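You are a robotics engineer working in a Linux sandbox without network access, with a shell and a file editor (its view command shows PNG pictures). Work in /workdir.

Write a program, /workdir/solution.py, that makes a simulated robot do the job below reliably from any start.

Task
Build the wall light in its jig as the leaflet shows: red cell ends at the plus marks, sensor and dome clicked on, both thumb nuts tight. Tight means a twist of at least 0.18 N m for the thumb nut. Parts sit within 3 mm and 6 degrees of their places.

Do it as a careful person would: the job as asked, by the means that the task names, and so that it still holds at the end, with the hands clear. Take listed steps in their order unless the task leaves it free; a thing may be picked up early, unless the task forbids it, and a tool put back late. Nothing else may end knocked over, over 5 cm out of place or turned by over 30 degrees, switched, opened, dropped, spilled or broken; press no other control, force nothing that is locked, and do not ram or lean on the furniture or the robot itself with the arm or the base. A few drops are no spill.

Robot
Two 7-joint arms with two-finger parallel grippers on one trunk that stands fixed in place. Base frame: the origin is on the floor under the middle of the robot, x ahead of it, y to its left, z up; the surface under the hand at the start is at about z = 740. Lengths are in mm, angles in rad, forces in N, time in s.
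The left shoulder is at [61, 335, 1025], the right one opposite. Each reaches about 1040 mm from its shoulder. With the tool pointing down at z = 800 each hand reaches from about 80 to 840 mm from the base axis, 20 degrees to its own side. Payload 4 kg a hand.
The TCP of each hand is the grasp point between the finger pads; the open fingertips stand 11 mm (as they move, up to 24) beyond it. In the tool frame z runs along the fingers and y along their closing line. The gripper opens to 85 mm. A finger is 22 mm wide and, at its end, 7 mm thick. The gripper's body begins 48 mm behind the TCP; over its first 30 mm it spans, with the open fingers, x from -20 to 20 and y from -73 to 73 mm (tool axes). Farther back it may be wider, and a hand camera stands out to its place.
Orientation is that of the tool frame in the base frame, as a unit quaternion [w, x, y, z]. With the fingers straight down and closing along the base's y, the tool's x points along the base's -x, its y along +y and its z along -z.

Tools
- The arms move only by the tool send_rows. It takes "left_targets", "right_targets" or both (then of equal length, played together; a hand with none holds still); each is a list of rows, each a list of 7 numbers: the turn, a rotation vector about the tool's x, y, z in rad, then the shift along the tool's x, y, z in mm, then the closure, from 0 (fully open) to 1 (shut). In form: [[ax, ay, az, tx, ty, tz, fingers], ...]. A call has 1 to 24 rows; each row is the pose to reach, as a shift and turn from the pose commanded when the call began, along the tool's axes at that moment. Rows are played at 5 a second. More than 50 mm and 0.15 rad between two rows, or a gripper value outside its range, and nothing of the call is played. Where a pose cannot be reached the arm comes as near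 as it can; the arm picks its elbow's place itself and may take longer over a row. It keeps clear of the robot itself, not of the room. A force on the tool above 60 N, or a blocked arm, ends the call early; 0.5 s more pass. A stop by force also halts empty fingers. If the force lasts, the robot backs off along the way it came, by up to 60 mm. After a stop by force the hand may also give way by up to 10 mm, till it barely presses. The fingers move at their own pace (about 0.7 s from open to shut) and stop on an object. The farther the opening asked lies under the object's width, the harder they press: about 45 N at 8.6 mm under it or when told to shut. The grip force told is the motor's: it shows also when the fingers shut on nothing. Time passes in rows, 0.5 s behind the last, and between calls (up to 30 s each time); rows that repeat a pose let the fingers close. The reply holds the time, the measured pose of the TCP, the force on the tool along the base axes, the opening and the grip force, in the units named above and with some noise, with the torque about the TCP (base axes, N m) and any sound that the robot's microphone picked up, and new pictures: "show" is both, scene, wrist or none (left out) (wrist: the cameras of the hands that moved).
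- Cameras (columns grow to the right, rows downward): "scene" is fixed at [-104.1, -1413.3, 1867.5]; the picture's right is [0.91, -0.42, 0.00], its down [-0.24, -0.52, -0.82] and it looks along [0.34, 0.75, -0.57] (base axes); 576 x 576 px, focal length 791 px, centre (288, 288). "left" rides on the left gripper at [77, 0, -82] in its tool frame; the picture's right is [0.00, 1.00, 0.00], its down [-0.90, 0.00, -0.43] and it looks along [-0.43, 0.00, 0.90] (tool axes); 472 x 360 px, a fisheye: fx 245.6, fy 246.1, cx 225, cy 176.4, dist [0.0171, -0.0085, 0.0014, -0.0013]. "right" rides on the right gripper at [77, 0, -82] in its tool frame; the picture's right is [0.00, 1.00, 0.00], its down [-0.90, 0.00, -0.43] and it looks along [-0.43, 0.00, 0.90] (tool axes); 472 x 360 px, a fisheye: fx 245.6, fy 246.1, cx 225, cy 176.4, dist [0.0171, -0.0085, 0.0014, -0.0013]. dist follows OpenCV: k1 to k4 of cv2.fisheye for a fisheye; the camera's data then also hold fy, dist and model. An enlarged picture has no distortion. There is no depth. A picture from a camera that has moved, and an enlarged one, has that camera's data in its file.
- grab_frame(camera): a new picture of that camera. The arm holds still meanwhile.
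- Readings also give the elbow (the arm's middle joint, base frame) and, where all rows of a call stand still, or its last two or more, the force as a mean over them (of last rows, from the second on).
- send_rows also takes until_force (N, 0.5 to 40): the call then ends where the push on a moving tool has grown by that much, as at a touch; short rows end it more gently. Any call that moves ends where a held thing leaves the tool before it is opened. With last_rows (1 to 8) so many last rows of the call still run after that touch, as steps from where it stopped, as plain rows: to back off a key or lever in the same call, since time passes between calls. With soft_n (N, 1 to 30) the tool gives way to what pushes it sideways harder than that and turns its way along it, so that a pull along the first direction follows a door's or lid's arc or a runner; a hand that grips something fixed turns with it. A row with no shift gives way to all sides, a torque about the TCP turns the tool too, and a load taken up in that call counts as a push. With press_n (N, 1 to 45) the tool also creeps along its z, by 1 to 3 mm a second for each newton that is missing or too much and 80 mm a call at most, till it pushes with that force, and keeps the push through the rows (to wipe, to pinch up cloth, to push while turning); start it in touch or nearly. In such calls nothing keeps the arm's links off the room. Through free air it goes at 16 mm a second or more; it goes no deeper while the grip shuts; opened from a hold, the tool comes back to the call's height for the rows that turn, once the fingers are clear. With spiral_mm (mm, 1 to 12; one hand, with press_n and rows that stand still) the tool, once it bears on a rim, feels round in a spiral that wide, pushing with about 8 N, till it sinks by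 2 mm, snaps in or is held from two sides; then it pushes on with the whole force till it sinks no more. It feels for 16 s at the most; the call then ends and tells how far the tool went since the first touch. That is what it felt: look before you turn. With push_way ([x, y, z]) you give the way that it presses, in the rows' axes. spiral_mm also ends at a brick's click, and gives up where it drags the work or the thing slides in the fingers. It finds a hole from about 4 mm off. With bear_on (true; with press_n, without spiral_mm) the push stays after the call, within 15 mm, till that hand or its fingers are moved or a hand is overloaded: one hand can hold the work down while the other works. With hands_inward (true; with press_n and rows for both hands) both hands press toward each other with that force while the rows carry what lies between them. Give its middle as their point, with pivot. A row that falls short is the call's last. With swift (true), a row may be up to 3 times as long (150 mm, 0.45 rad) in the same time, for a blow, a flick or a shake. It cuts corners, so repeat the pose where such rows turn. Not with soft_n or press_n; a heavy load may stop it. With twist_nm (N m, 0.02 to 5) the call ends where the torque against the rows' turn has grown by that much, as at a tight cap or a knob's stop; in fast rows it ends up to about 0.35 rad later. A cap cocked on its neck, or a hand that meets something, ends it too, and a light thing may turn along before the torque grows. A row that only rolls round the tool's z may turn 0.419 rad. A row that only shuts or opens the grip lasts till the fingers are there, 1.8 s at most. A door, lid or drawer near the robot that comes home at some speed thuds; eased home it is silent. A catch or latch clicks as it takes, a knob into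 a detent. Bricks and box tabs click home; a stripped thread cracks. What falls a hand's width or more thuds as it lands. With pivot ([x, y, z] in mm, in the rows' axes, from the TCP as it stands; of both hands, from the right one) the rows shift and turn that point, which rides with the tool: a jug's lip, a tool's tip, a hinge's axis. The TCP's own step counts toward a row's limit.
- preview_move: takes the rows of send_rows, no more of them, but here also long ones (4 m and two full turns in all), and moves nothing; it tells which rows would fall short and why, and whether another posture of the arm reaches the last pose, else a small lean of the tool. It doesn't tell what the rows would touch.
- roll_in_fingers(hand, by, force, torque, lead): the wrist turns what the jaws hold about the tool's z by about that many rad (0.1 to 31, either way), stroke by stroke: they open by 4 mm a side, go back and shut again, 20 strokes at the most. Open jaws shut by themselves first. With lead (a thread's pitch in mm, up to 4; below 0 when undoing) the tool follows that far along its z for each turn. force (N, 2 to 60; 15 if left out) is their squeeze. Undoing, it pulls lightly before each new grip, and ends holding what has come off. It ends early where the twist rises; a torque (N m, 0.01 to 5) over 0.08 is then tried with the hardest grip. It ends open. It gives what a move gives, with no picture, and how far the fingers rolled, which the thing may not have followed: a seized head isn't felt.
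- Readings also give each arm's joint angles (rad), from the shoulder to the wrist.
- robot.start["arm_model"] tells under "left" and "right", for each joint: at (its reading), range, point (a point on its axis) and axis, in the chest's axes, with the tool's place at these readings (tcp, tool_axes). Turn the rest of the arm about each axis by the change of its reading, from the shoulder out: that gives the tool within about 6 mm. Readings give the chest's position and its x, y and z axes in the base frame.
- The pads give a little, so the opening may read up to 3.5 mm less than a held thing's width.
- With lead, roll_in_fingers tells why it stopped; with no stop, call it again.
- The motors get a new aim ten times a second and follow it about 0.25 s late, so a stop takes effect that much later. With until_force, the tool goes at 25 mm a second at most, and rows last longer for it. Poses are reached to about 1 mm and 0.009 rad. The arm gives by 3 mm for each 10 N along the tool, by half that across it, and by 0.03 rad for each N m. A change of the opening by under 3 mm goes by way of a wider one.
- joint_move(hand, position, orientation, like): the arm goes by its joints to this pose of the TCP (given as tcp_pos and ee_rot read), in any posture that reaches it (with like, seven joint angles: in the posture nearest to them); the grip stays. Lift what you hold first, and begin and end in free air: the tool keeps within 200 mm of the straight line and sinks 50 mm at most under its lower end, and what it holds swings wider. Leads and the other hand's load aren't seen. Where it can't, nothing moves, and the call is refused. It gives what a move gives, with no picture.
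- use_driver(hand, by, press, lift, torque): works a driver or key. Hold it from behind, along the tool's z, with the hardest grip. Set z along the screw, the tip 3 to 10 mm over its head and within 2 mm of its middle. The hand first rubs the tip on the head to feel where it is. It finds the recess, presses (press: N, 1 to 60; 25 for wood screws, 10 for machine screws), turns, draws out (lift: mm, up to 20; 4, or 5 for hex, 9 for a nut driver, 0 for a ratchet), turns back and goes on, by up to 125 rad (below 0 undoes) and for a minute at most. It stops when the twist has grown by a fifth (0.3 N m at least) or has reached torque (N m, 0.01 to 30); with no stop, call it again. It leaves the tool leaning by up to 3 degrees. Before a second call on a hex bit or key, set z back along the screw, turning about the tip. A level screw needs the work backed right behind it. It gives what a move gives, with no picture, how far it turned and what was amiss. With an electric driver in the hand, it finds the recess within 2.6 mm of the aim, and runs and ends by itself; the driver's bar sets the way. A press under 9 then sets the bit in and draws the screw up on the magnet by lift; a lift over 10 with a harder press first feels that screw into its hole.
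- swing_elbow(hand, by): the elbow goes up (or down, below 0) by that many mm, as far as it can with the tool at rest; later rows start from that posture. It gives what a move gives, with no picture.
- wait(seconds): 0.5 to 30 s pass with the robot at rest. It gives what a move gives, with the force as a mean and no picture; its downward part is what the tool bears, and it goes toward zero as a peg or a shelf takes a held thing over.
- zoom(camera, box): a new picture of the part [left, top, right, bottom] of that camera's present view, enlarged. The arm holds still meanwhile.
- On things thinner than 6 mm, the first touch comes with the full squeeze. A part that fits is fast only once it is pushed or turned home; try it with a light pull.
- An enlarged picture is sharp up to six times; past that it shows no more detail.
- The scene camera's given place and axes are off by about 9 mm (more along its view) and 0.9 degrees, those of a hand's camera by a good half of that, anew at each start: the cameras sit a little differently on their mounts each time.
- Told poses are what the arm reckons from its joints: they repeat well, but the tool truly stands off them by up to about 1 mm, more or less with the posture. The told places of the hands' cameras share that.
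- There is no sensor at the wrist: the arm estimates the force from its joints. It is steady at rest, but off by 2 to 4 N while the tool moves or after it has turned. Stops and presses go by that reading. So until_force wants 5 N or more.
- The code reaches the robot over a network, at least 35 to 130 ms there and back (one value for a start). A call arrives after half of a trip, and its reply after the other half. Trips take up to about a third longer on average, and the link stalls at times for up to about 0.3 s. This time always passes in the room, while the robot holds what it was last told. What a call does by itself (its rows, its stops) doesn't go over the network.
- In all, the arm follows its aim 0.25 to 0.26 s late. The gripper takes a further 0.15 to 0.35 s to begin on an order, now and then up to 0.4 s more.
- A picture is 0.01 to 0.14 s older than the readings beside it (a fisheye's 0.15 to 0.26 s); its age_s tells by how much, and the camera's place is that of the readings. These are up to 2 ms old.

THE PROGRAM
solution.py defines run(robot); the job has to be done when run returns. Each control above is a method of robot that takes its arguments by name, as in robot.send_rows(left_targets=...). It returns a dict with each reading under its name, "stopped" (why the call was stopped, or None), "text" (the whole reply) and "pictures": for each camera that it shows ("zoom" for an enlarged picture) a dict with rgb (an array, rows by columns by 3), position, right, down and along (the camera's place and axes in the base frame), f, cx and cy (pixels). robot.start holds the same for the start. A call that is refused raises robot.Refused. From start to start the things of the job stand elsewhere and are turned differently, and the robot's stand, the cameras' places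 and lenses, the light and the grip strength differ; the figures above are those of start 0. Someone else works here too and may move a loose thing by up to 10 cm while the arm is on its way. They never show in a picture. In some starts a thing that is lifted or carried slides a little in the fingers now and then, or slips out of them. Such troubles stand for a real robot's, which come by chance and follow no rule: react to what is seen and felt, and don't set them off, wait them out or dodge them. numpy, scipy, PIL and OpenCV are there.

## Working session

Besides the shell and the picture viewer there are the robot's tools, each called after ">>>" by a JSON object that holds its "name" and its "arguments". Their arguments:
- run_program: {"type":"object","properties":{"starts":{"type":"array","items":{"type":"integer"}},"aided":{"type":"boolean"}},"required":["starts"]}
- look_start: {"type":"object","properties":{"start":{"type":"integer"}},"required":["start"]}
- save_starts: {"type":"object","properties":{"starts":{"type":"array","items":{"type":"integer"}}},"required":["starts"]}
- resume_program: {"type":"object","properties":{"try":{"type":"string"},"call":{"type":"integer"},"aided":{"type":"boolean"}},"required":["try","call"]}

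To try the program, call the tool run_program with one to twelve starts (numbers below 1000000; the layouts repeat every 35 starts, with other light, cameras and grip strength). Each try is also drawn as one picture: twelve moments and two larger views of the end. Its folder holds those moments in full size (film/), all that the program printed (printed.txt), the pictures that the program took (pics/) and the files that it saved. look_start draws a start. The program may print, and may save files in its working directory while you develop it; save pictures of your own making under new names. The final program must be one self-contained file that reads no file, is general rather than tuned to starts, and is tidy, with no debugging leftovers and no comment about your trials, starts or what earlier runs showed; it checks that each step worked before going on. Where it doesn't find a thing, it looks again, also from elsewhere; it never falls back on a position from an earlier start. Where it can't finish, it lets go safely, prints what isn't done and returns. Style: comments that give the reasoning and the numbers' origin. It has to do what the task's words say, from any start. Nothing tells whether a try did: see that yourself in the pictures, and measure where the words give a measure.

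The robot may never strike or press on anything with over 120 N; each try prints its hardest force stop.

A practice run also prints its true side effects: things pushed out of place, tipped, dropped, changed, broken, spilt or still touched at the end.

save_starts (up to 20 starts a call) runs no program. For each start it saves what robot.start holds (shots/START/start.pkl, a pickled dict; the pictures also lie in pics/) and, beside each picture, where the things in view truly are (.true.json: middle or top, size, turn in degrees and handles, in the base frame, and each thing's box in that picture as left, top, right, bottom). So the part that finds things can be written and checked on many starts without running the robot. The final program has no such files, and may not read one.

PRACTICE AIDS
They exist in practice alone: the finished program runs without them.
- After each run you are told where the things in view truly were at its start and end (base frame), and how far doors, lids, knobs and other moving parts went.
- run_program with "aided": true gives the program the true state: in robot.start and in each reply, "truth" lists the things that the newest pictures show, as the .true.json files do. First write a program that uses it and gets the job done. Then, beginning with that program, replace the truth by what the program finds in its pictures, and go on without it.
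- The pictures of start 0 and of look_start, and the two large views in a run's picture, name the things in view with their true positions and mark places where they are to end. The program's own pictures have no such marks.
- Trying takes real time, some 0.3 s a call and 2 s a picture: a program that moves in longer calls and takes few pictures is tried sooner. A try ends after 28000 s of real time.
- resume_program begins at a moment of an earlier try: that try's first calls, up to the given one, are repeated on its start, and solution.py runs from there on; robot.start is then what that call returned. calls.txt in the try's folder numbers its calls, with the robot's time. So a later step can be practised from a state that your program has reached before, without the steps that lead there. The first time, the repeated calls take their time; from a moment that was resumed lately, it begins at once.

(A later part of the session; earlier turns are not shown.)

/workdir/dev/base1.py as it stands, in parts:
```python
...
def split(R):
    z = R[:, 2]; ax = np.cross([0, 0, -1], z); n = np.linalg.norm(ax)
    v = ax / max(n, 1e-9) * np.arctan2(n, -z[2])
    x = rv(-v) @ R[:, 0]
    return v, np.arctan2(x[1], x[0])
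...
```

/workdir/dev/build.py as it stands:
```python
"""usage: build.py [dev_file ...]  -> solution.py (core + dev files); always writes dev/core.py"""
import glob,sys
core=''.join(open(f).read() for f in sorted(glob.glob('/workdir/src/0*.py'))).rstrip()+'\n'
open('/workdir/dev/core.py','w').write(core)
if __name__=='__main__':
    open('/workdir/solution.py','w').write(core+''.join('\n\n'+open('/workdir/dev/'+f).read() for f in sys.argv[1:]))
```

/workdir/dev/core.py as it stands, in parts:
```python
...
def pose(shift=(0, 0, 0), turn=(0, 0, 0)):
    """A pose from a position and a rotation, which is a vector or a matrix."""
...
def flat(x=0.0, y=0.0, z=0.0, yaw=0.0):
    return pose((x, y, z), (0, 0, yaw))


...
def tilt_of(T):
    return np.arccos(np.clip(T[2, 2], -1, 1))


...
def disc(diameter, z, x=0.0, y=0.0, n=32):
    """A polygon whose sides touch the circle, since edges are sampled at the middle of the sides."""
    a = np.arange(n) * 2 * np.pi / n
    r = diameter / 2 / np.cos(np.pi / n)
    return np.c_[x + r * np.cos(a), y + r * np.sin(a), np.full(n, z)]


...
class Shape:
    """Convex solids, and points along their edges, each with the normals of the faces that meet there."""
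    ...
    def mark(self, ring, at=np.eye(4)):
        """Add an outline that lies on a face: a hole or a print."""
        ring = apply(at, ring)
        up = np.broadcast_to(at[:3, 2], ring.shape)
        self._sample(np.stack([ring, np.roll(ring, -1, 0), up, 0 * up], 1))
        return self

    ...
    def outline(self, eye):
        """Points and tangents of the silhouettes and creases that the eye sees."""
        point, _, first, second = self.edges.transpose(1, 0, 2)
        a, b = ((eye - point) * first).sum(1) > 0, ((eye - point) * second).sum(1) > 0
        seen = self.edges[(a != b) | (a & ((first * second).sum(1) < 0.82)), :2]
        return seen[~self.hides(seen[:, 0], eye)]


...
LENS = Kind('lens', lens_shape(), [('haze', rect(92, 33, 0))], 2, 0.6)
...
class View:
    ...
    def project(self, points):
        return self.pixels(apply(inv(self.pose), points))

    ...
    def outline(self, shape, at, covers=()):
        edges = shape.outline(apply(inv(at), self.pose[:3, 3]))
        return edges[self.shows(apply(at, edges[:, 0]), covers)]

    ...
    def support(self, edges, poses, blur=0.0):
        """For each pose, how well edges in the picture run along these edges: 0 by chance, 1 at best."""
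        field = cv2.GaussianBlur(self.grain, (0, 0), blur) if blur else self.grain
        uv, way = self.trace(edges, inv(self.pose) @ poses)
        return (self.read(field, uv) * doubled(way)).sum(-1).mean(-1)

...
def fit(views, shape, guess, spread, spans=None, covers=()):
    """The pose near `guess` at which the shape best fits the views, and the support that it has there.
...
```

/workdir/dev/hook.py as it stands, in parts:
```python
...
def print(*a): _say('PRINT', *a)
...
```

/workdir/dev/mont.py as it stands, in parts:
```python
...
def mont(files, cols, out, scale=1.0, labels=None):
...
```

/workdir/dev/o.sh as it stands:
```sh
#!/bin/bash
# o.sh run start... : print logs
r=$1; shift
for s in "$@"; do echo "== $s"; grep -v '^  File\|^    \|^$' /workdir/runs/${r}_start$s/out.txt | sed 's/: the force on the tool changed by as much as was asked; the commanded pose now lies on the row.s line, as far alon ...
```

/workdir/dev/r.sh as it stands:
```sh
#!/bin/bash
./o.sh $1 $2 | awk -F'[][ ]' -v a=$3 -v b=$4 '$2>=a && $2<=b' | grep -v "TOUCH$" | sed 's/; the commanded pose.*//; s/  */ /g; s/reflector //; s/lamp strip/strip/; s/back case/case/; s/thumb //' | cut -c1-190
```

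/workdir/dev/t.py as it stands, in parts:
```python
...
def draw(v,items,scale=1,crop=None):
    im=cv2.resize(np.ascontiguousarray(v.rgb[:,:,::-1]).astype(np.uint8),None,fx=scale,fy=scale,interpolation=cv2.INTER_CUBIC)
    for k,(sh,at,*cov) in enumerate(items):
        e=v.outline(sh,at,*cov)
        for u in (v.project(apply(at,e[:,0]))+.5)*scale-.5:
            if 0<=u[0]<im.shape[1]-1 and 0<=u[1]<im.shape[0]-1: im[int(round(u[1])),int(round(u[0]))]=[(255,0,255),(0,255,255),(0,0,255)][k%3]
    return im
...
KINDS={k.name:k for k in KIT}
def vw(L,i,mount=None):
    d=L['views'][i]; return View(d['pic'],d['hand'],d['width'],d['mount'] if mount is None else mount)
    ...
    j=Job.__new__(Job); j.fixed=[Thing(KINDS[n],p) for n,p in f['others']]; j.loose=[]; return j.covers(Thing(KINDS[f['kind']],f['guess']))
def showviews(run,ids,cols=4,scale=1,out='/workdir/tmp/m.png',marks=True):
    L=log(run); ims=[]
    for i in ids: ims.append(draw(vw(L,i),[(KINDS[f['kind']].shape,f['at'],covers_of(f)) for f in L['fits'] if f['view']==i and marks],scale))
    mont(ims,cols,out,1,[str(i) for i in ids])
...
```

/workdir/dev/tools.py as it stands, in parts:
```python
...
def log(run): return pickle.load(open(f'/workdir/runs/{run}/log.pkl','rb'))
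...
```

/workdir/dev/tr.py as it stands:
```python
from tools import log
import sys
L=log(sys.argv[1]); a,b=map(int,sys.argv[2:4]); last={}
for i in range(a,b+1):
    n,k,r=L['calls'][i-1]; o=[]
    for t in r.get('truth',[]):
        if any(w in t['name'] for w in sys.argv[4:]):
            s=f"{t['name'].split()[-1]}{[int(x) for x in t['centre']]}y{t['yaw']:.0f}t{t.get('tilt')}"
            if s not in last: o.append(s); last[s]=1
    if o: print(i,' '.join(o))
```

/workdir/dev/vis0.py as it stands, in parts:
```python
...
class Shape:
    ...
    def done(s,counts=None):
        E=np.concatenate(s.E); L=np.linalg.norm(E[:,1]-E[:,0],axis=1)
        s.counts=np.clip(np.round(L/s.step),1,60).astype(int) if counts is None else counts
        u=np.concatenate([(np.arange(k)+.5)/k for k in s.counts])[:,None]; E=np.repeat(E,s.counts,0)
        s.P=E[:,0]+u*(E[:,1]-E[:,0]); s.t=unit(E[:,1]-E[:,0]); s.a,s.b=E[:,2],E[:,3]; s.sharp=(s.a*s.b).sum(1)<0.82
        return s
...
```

```bash
cd /workdir/dev; cat > f.sh <<'E'
#!/bin/bash
for d in /workdir/runs/$1_start*; do echo -n "== ${d##*start}: "; grep -E 'PRINT|EXAMINE|PUTDOWN|END|Error|sits=False|ok=False|FAULT|pop|crack' $d/out.txt | grep -v "injected" | sed -E 's/  */ /g; s/; the commanded pose.*//; s/^\[([0-9]+) [0-9]+\]/\1/; s/.*EXAMINE.*None.*/-/; s/.*EXAMINE.*-> \[.* ([0-9]+)\.[0-9 ]*\] tilt=([0-9]+).*/z\1t\2/; s/.*PUTDOWN.*/PD/; s/ FAULT (.*) [0-9]+\/.* (empty|w=.*)/ *\1/; s/PRINT (Trying again: the )?//; s/Not done.*//; s/reflector |thumb |driver |lamp |back //g; s/ off=.*//; s/real.*//' | cut -c1-70 | head -${2:-70} | tr '\n' ' '; echo; done
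E
chmod +x f.sh; ./f.sh 031
```

```text
== 24: 31 *board z749t0 54 cell is not where it was seen. z749t0 85 *cell z749t0 142 *sensor z748t0 174 *cup - z781t0 235 *cup z781t5 296 *lens z745t6 326 lens is not where it was seen. z746t17 338 fingers met something above the lens. z745t25 - z744t16 361 fingers met something above the lens. z745t15 373 fingers met something above the lens. z746t13 385 fingers met something above the lens. z744t17 397 fingers met something above the lens. z745t26 - z744t17 420 fingers met something above the lens. z746t13 432 fingers met something above the lens. z745t17 445 fingers met something above the lens. z746t18 457 fingers met something above the lens. z745t14 469 fingers met something above the lens. z744t17 477 Giving up: the lens would not go in place.  479 END  
== 25: 28 *board z749t0 89 *cell z765t3 147 *sensor z748t0 176 *cup z780t0 245 cup is not where it was seen. z748t0 274 *lens z745t0 359 *nut - - - - - - - - - 440 Giving up: a nut is nowhere to be seen.  441 END  
== 28: 56 *cell z767t12 119 fingers closed to 11 mm where the sensor was. z748t0 176 *cup z752t149 PD 261 cup is not where it was seen. z748t179 PD 327 *lens z747t19 364 fingers met something above the lens. z747t24 378 fingers met something above the lens. z747t24 391 fingers met something above the lens. z748t24 407 fingers met something above the lens. z749t28 419 fingers met something above the lens. z746t25 433 fingers met something above the lens. z748t25 445 fingers met something above the lens. z747t26 460 fingers met something above the lens. z747t26 472 fingers met something above the lens. z747t26 485 fingers met something above the lens. z747t25 497 fingers met something above the lens. z747t25 509 fingers met something above the lens. z748t25 521 fingers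 met something above the lens. z747t25 PD 539 Giving up: the lens would not go in place.  540 END  
== 29: 14 *case z789t8 100 *strip z748t20 PD 153 *sensor z783t1 278 *lens z745t0 313 *hood - - - - - - 375 Giving up: a hood is nowhere to be seen.  376 END  
== 3: 29 *board z752t12 68 *cell z749t0 126 *sensor z752t1 153 *cup z780t4 244 *lens z745t0 285 *lens z745t0 327 *hood z760t0 337 SEAT lens shows=True sits=False 337 A lens has left its seat. - - - - - - - - - - - 415 Giving up: a lens is nowhere to be seen.  418 END  
== 30: 29 *board z757t30 41 fingers closed to 26 mm where the board was. z756t31 PD 97 *cell z749t0 164 *sensor - - - z782t1 283 *lens - - z742t12 338 lens is not where it was seen. - z742t9 357 fingers met something above the lens. - - z752t46 - - - z748t4 403 fingers closed to 26 mm where the lens was. - z743t8 421 fingers met something above the lens. - - z751t46 - - z771t2 463 fingers closed to 24 mm where the lens was. - - - - - - - - - - - - - 572 Giving up: a lens is nowhere to be seen.  573 END  
== 31: 14 *case z788t8 72 *cell z749t0 88 fingers met something above the cell. z749t0 144 *sensor z748t0 173 *cup - z778t3 247 *cup z748t0 293 *lens z745t0 334 *hood - - - - - - - - 417 Giving up: a hood is nowhere to be seen.  418 END  
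== 33: 14 *case z790t8 43 *board z749t0 56 board is not where it was seen. z749t0 140 *sensor z748t0 168 *cup z748t0 285 *hood z760t0 324 *dome z749t0 373 *nut z747t0 394 The wall light is built. 399 END  
```

```bash
cd /workdir/dev; ./r.sh 031 28 327 380 | grep -v "stops so far" | head -24; ./r.sh 031 24 296 340 | grep -v "stops so far" | head -20;  ./r.sh 031 30 283 360 | grep -v "stops so far" | head -20
```

```text
[327 557] FAULT lens 14/19 [ 630. -169. 786.] empty
[327 557] PRINT Trying again: injected.
[335 566] EXAMINE#4 v96 lens [ 629. -205. 745.] -> [ 627. -205.2 747.2] tilt=19 m=1.17 cpu=9
[335 566] STEP 13 lens
[337 577] reg v97 err=[ 0.2 -0.9 -1. ] -3 m=0.37
[337 577] carrier d=[-0.18 -0.48 0. ] [0 0 5] m=0.72
[337 577] fit#82 v97 cup m=0.70 d=[ 0.66 -0.93 0.6 ] [3 1 0] z=773.0
[337 577] SEAT cup shows=True sits=True off=[ 0.45 -0.46 0.6 ] [3 1 0]
[339 579] reg v98 err=[ 0.7 -0.9 -0.2] 2 m=0.47
[339 579] carrier d=[ 0.16 -0.03 0. ] [ 0 0 -2] m=0.61
[339 579] fit#83 v98 cup m=0.66 d=[ 0.05 -0.15 0.33] [ 4 -3 0] z=772.7
[339 579] SEAT cup shows=True sits=True off=[-0.11 -0.16 0.33] [ 4 -3 0]
[341 581] reg v99 err=[ 0.1 -0.8 0.1] 0 m=0.48
[341 581] carrier d=[0.07 0.01 0. ] [0 0 0] m=0.61
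[341 581] fit#84 v99 cup m=0.69 d=[ 0.31 -0.55 0.33] [ 4 -2 0] z=772.7
[341 581] SEAT cup shows=True sits=True off=[ 0.25 -0.57 0.33] [ 4 -2 0]
[343 583] reg v100 err=[ 0.7 -0.9 -0.3] -4 m=0.48
[343 583] carrier d=[-0.1 0.09 0. ] [0 0 0] m=0.56
[343 583] fit#85 v100 cup m=0.71 d=[ 0.04 -0.42 0.21] [ 3 -3 0] z=772.6
[343 583] SEAT cup shows=True sits=True off=[ 0.15 -0.48 0.21] [ 3 -3 0]
[345 585] reg v101 err=[ 0.4 -0.6 0.6] 4 m=0.48
[345 585] carrier d=[-0.16 -0.01 0. ] [ 0 0 -1] m=0.75
[345 585] fit#86 v101 cup m=0.72 d=[ 0.72 -0.42 -0.14] [-1 -6 0] z=772.3
[345 585] SEAT cup shows=True sits=True off=[ 0.88 -0.41 -0.14] [-1 -6 0]
[296 499] FAULT lens 9/11 [ 642. -143. 790.] empty
[296 499] PRINT Trying again: injected.
[304 510] EXAMINE#7 v107 lens [ 683. -159. 748.] -> [ 684.4 -158.8 745.4] tilt=6 m=1.01 cpu=8
[304 510] STEP 13 lens
[305 522] PICK lens [ 807. -358. 745.] tilt=0 right cost=5.5 open=51 lean=[-0. 17. 0.] yaw=-131
[306 522] fit#85 v108 lens m=0.86 d=[-0.28 0.05 -0.14] [ 0 -1 7] z=739.9
[307 526] lowered err=[ 0.4 -0.1 -0.5] [ 2 1 -2] F=[ 0.9 -0.4 0.3]
[309 528] fit#86 v109 lens m=0.58 d=[-0.09 0.03 0.21] [ 2 -1 1] z=740.2
[309 528] gripped w=32.8 dheld=[-0.76 0. 0.25] [ 1 -1 -3] F=[0.9 0.3 0.2]
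[312 533] fit#87 v110 lens m=0.53 d=[0.14 0.01 0.26] [ 0 -1 1] z=808.9
[312 533] fit#88 v110 lens m=0.53 d=[-0.36 -0. 0.02] [-6 6 2] z=808.6
[312 533] hold d=[-0.24 -0.02 0. ] [ 0 -1 1]
[312 533] reg v111 err=[1.2 0.7 0.1] -3 m=0.46
[312 533] carrier d=[-0.74 -0.28 0. ] [0 0 4] m=0.56
[314 537] lowered err=[0.5 0.1 0.1] [ 0 3 -2] F=[-0.1 0.4 4.8]
[314 537] INSERT lens ok=True calls=2
[317 540] reg v112 err=[1.1 0.6 0.2] -4 m=0.60
[317 540] carrier d=[ 0.64 -0.07 0. ] [0 0 0] m=0.64
[317 540] fit#89 v112 lens m=0.74 d=[ 0.11 0.33 -0.69] [ 1 6 -3] z=779.7
[317 540] SEAT lens shows=True sits=True off=[ 0.75 0.27 -0.69] [ 1 6 -3]
[283 516] FAULT lens 11/8 [446. 121. 808.] empty
[283 516] PRINT Trying again: injected.
[291 526] EXAMINE#7 v100 lens [470. 123. 748.] -> None cpu=9
[299 548] elbow [ 241. 153.1 1361.1] -> [ 219. 252.2 1407. ]
[300 548] EXAMINE#8 v104 lens [483. 295. 745.] -> None cpu=7
[308 567] EXAMINE#9 v107 lens [712. 138. 748.] -> [723.3 90.4 742.9] tilt=12 m=0.77 cpu=8
[308 567] STEP 13 lens
[310 580] elbow [ 362. 394. 1310.9] -> [ 284.1 298. 1379.9]
[311 580] reg v108 err=[0.2 1.5 0.6] 1 m=0.53
[311 580] carrier d=[-0.07 -0.18 0. ] [ 0 0 -2] m=0.59
[311 580] fit#79 v108 cup m=0.72 d=[ 0.67 0.16 -0.43] [ 6 -7 0] z=772.0
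[311 580] SEAT cup shows=True sits=True off=[ 0.75 -0.01 -0.43] [ 6 -7 0]
[313 581] reg v109 err=[0.3 1.6 0.2] 1 m=0.59
[313 581] carrier d=[-0.74 0.18 0. ] [0 0 1] m=0.48
[313 581] fit#80 v109 cup m=0.72 d=[ 0.49 -0.22 -0.25] [ 5 -8 0] z=772.1
[313 581] SEAT cup shows=True sits=True off=[-0.27 -0.23 -0.25] [ 5 -8 0]
[315 583] reg v110 err=[-0.1 1.1 1.3] 1 m=0.54
[315 583] carrier d=[0.18 0.32 0. ] [0 0 1] m=0.57
[315 583] fit#81 v110 cup m=0.73 d=[ 0.33 -0.12 -0.7 ] [ 3 -6 0] z=771.7
[315 583] SEAT cup shows=True sits=True off=[ 0.42 0.23 -0.7 ] [ 3 -6 0]
```

```bash
cd /workdir/dev; grep -h "PICK lens\|EXAMINE.*lens" ../runs/031_start28/out.txt | sed -n 3,7p | cut -c1-150;  grep -h "PICK lens\|EXAMINE.*lens" ../runs/031_start24/out.txt | sed -n 4,8p | cut -c1-150; cat > mv.py <<'E'
"""mv.py cols scale run:id,id ..."""
from t import *
ims=[];lab=[]
for a in sys.argv[3:]:
    run,ids=a.split(':'); run=run.replace('_','_start'); L=log(run)
    for i in map(int,ids.split(',')):
        items=[(KINDS[f['kind']].shape,f['at']) for f in L['fits'] if f['view']==i]+[(KINDS[x['kind']].shape,x['at']) for x in L['exams'] if i in x['views'] and x['at'] is not None]
        ims.append(draw(vw(L,i),items if float(sys.argv[2])>0 else [],abs(float(sys.argv[2])))); lab.append(f'{run[9:]}:{i}')
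mont(ims,int(sys.argv[1]),'/workdir/tmp/m.png',1,lab)
E
python mv.py 3 0.7 031_28:95,96 031_24:114 031_30:99,100,107
```

```text
[348 591] PICK lens [485.   0. 745.] tilt=0 right cost=2.0 open=51 lean=[-0. -0.  0.] yaw=-59
[361 611] PICK lens [ 627. -205.  747.] tilt=19 right cost=39.9 open=51 lean=[ 6. -0.  0.] yaw=-106
[372 624] EXAMINE#5 v111 lens [ 632. -210.  748.] -> [ 629.4 -208.   747.6] tilt=24 m=1.17 cpu=9
[375 639] PICK lens [ 629. -208.  748.] tilt=24 right cost=41.5 open=51 lean=[-9. -0.  0.] yaw=80
[387 656] EXAMINE#6 v115 lens [ 631. -208.  745.] -> [ 629.6 -207.7  747.6] tilt=24 m=1.08 cpu=9
[318 545] PICK lens [ 684. -159.  745.] tilt=6 right cost=10.4 open=43 lean=[17. -0.  0.] yaw=-1
[325 563] PICK lens [ 637. -158.  748.] tilt=4 right cost=36.0 open=51 lean=[-0. -0.  0.] yaw=89
[334 573] EXAMINE#8 v117 lens [ 650. -158.  748.] -> [ 648.5 -159.8  746.5] tilt=17 m=1.40 cpu=9
[335 588] PICK lens [ 648. -160.  746.] tilt=17 right cost=40.0 open=51 lean=[ 6. -0.  0.] yaw=-90
[346 601] EXAMINE#9 v121 lens [ 649. -160.  745.] -> [ 648.  -159.9  745.8] tilt=25 m=1.18 cpu=7
```

View /workdir/tmp/m.png

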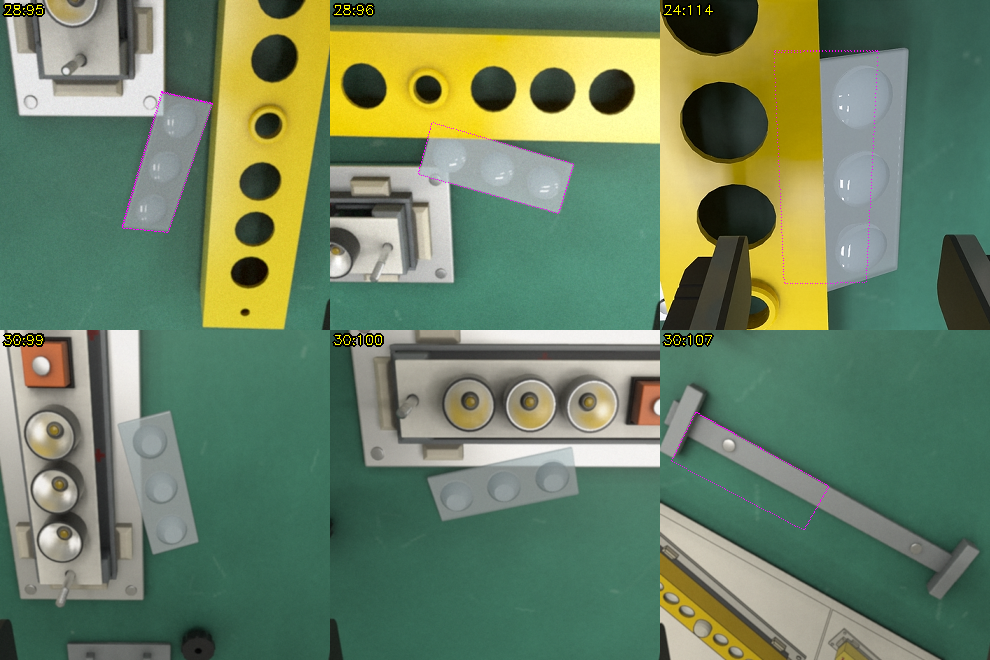

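```bash
cd /workdir/dev; for a in "29 313 345" "31 334 352" "3 327 354" "25 359 400"; do ./r.sh 031 $a | grep -v "stops so far\|elbow\|injected" | head -14 | cut -c1-130; done
```

```text
[313 536] FAULT hood 7/16 [593. -52. 816.] empty
[321 546] EXAMINE#4 v110 hood [705. -82. 748.] -> None cpu=15
[325 565] EXAMINE#5 v112 hood [593. -51. 816.] -> None cpu=10
[329 580] EXAMINE#6 v114 hood [583. 15. 746.] -> None cpu=11
[335 602] EXAMINE#7 v116 hood [584. 115. 746.] -> None cpu=12
[339 618] EXAMINE#8 v118 hood [584. 215. 746.] -> None cpu=12
[334 600] FAULT hood 12/15 [483. 42. 771.] empty
[343 614] EXAMINE#8 v121 hood [376. 62. 748.] -> None cpu=13
[327 595] FAULT hood 11/14 [681. 188. 764.] empty
[335 605] EXAMINE#6 v115 hood [678. 168. 748.] -> [679.6 151.9 760.4] tilt=0 m=1.43 cpu=17
[335 605] STEP 15 hood
[337 624] reg v116 err=[ 1.9 -0.3 0.2] 4 m=0.49
[337 624] carrier d=[-0.03 0.37 0. ] [ 0 0 -4] m=0.64
[337 624] fit#94 v116 lens m=0.56 d=[-0.17 -3.01 -0.54] [-4 1 -3] z=779.9
[337 624] SEAT lens shows=True sits=False off=[-0.19 -2.64 -0.54] [-4 1 1]
[337 624] PRINT A lens has left its seat.
[343 632] EXAMINE#7 v119 lens [634. 174. 748.] -> None cpu=7
[347 644] EXAMINE#8 v121 lens [585. 205. 785.] -> None cpu=9
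[351 657] EXAMINE#9 v123 lens [763. 171. 748.] -> None cpu=7
[359 618] FAULT nut 14/15 [ 533. -135. 817.] empty
[369 630] EXAMINE#6 v127 nut [ 542. -187. 748.] -> None cpu=2
[375 638] EXAMINE#7 v130 nut [ 533. -136. 816.] -> None cpu=2
[379 645] EXAMINE#8 v132 nut [ 529. -161. 816.] -> None cpu=2
[383 651] EXAMINE#9 v134 nut [533. -85. 746.] -> None cpu=2
[388 659] EXAMINE#10 v136 nut [533. -35. 746.] -> None cpu=2
[392 666] EXAMINE#11 v138 nut [533. 15. 746.] -> None cpu=2
[396 672] EXAMINE#12 v140 nut [533. 65. 746.] -> None cpu=2
```

```bash
cd /workdir/dev; python mv.py 4 0.62 031_29:109,110 031_31:120,121 031_3:116,121 031_25:126,127; python tr.py 031_start29 305 316 hood;  python tr.py 031_start31 325 338 hood
```

```text
305 hood[678, -96, 761]y-90t0
312 hood[698, -71, 761]y-94t176
313 hood[697, -71, 761]y-94t180
325 hood[676, -61, 761]y-93t0
333 hood[385, 41, 767]y-95t90
```

View /workdir/tmp/m.png

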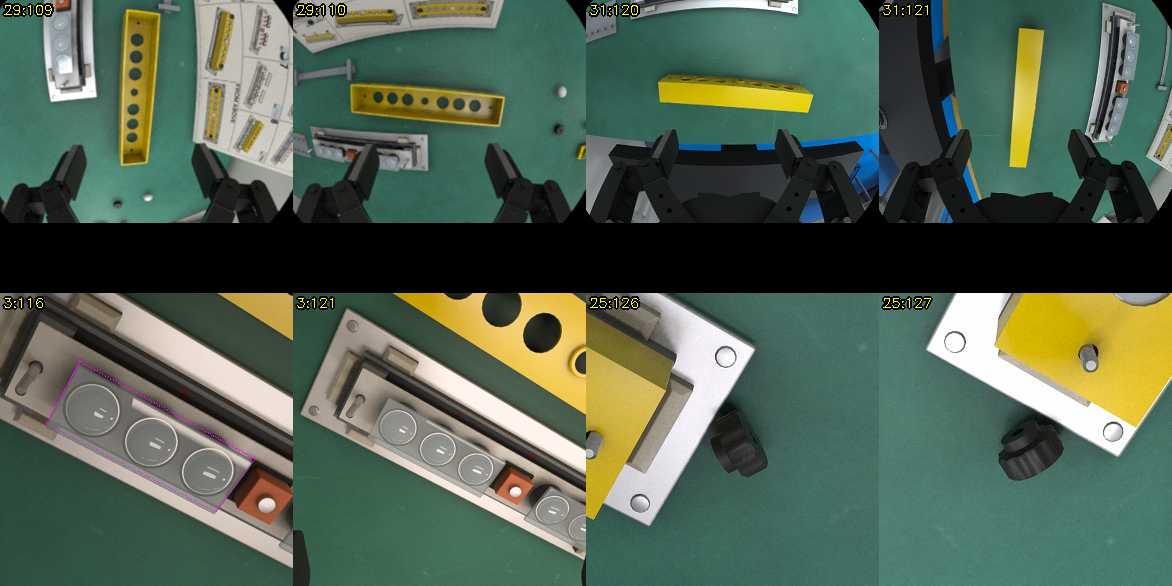

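```bash
cd /workdir/dev; cat t13.py; python - <<'E'
from t import *
L=log('031_start30'); V=[vw(L,99),vw(L,100)]
best=max((fit(V,LENS.shape,flat(475,118,756,np.radians(103))@pose(turn=(np.pi+r,0,0)),(5,5,5,.2,.2,.2),(6,6,6,.3,.2,.05)) for r in (-.3,0,.3)),key=lambda r:r[1])
at=best[0]; print(best[1],at[:3,3],np.degrees(tilt_of(at)))
for z in (0,1,2,4,6,8.6):
    o=[]
    for d in range(10,25):
        s=Shape()
        for x in (-31,0,31): s.mark(disc(d,-z,x),pose(turn=(np.pi,0,0)))
        o.append(np.mean([v.support(v.outline(s,at),at[None])[0] for v in V]))
    print(z,np.round(o,1))
ims=[]
for v in V:
    u=v.project(at[:3,3]).astype(int); im=draw(v,[],2.2); u=(u*2.2).astype(int); ims.append(im[max(u[1]-260,0):u[1]+260,u[0]-260:u[0]+260])
mont(ims,2,'/workdir/tmp/m.png',1,['a','b'])
E
```

```text
from t import *
def redo(run,k,show=None):
    L=log(run); e=L['exams'][k]; j=Job.__new__(Job); j.table=e['table']; j.fixed=[Thing(KINDS[n],p) for n,p,f in e['things']]; j.loose=[]; j.mistaken=[]; j.foreign=np.zeros((2000,2000),bool); j.chart=Chart((180,-660),(1060,720),2); j.room_map=np.full(j.chart.size,1000.)
    vs=[vw(L,i) for i in e['views']]; it=iter(vs)
    class A: zoom=frame=lambda *a: next(it)
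    j.look_down=lambda *a: A(); t0=time.time(); kind=KINDS[e['kind']]; r=j.examine(kind,e['spot'])
    tr=[(t['centre'],t['tilt']) for t in e['truth'] or [] if e['kind'].split()[-1] in t['name'] and norm(np.array(t['centre'][:2])-e['spot'][:2])<70]
    print(run,k,e['kind'],e['spot'].round(),r and f'{r.middle.round(1)} tilt={np.degrees(tilt_of(r.pose)):.0f} m={r.score-1:.2f}',tr,f'{time.time()-t0:.0f}s',flush=True)
    if show is not None: show+=[draw(v,[(kind.shape,r.pose)] if r else []) for v in vs]
if __name__=='__main__':
    ims=[]
    for k in sys.argv[2:]: redo(sys.argv[1],int(k),ims)
    mont(ims,4,'/workdir/tmp/m.png',1)
0.6324997168303872 [473.534 118.653 754.802] 172.90321095298694
0 [0.2 0.3 0.4 0.3 0.2 0.2 0.2 0.1 0.1 0.1 0.1 0.1 0.1 0.1 0.1]
1 [0.2 0.3 0.3 0.3 0.3 0.2 0.2 0.2 0.2 0.1 0.1 0.1 0.1 0.1 0.1]
2 [0.2 0.2 0.2 0.3 0.3 0.2 0.2 0.2 0.2 0.2 0.2 0.1 0.1 0.1 0.1]
4 [0.1 0.1 0.1 0.1 0.2 0.2 0.3 0.2 0.2 0.3 0.3 0.2 0.2 0.1 0.1]
6 [0.1 0.1 0.1 0.1 0.1 0.1 0.2 0.2 0.3 0.3 0.3 0.3 0.3 0.1 0.1]
8.6 [0.  0.  0.  0.1 0.1 0.1 0.1 0.1 0.2 0.3 0.4 0.3 0.3 0.2 0.2]
```

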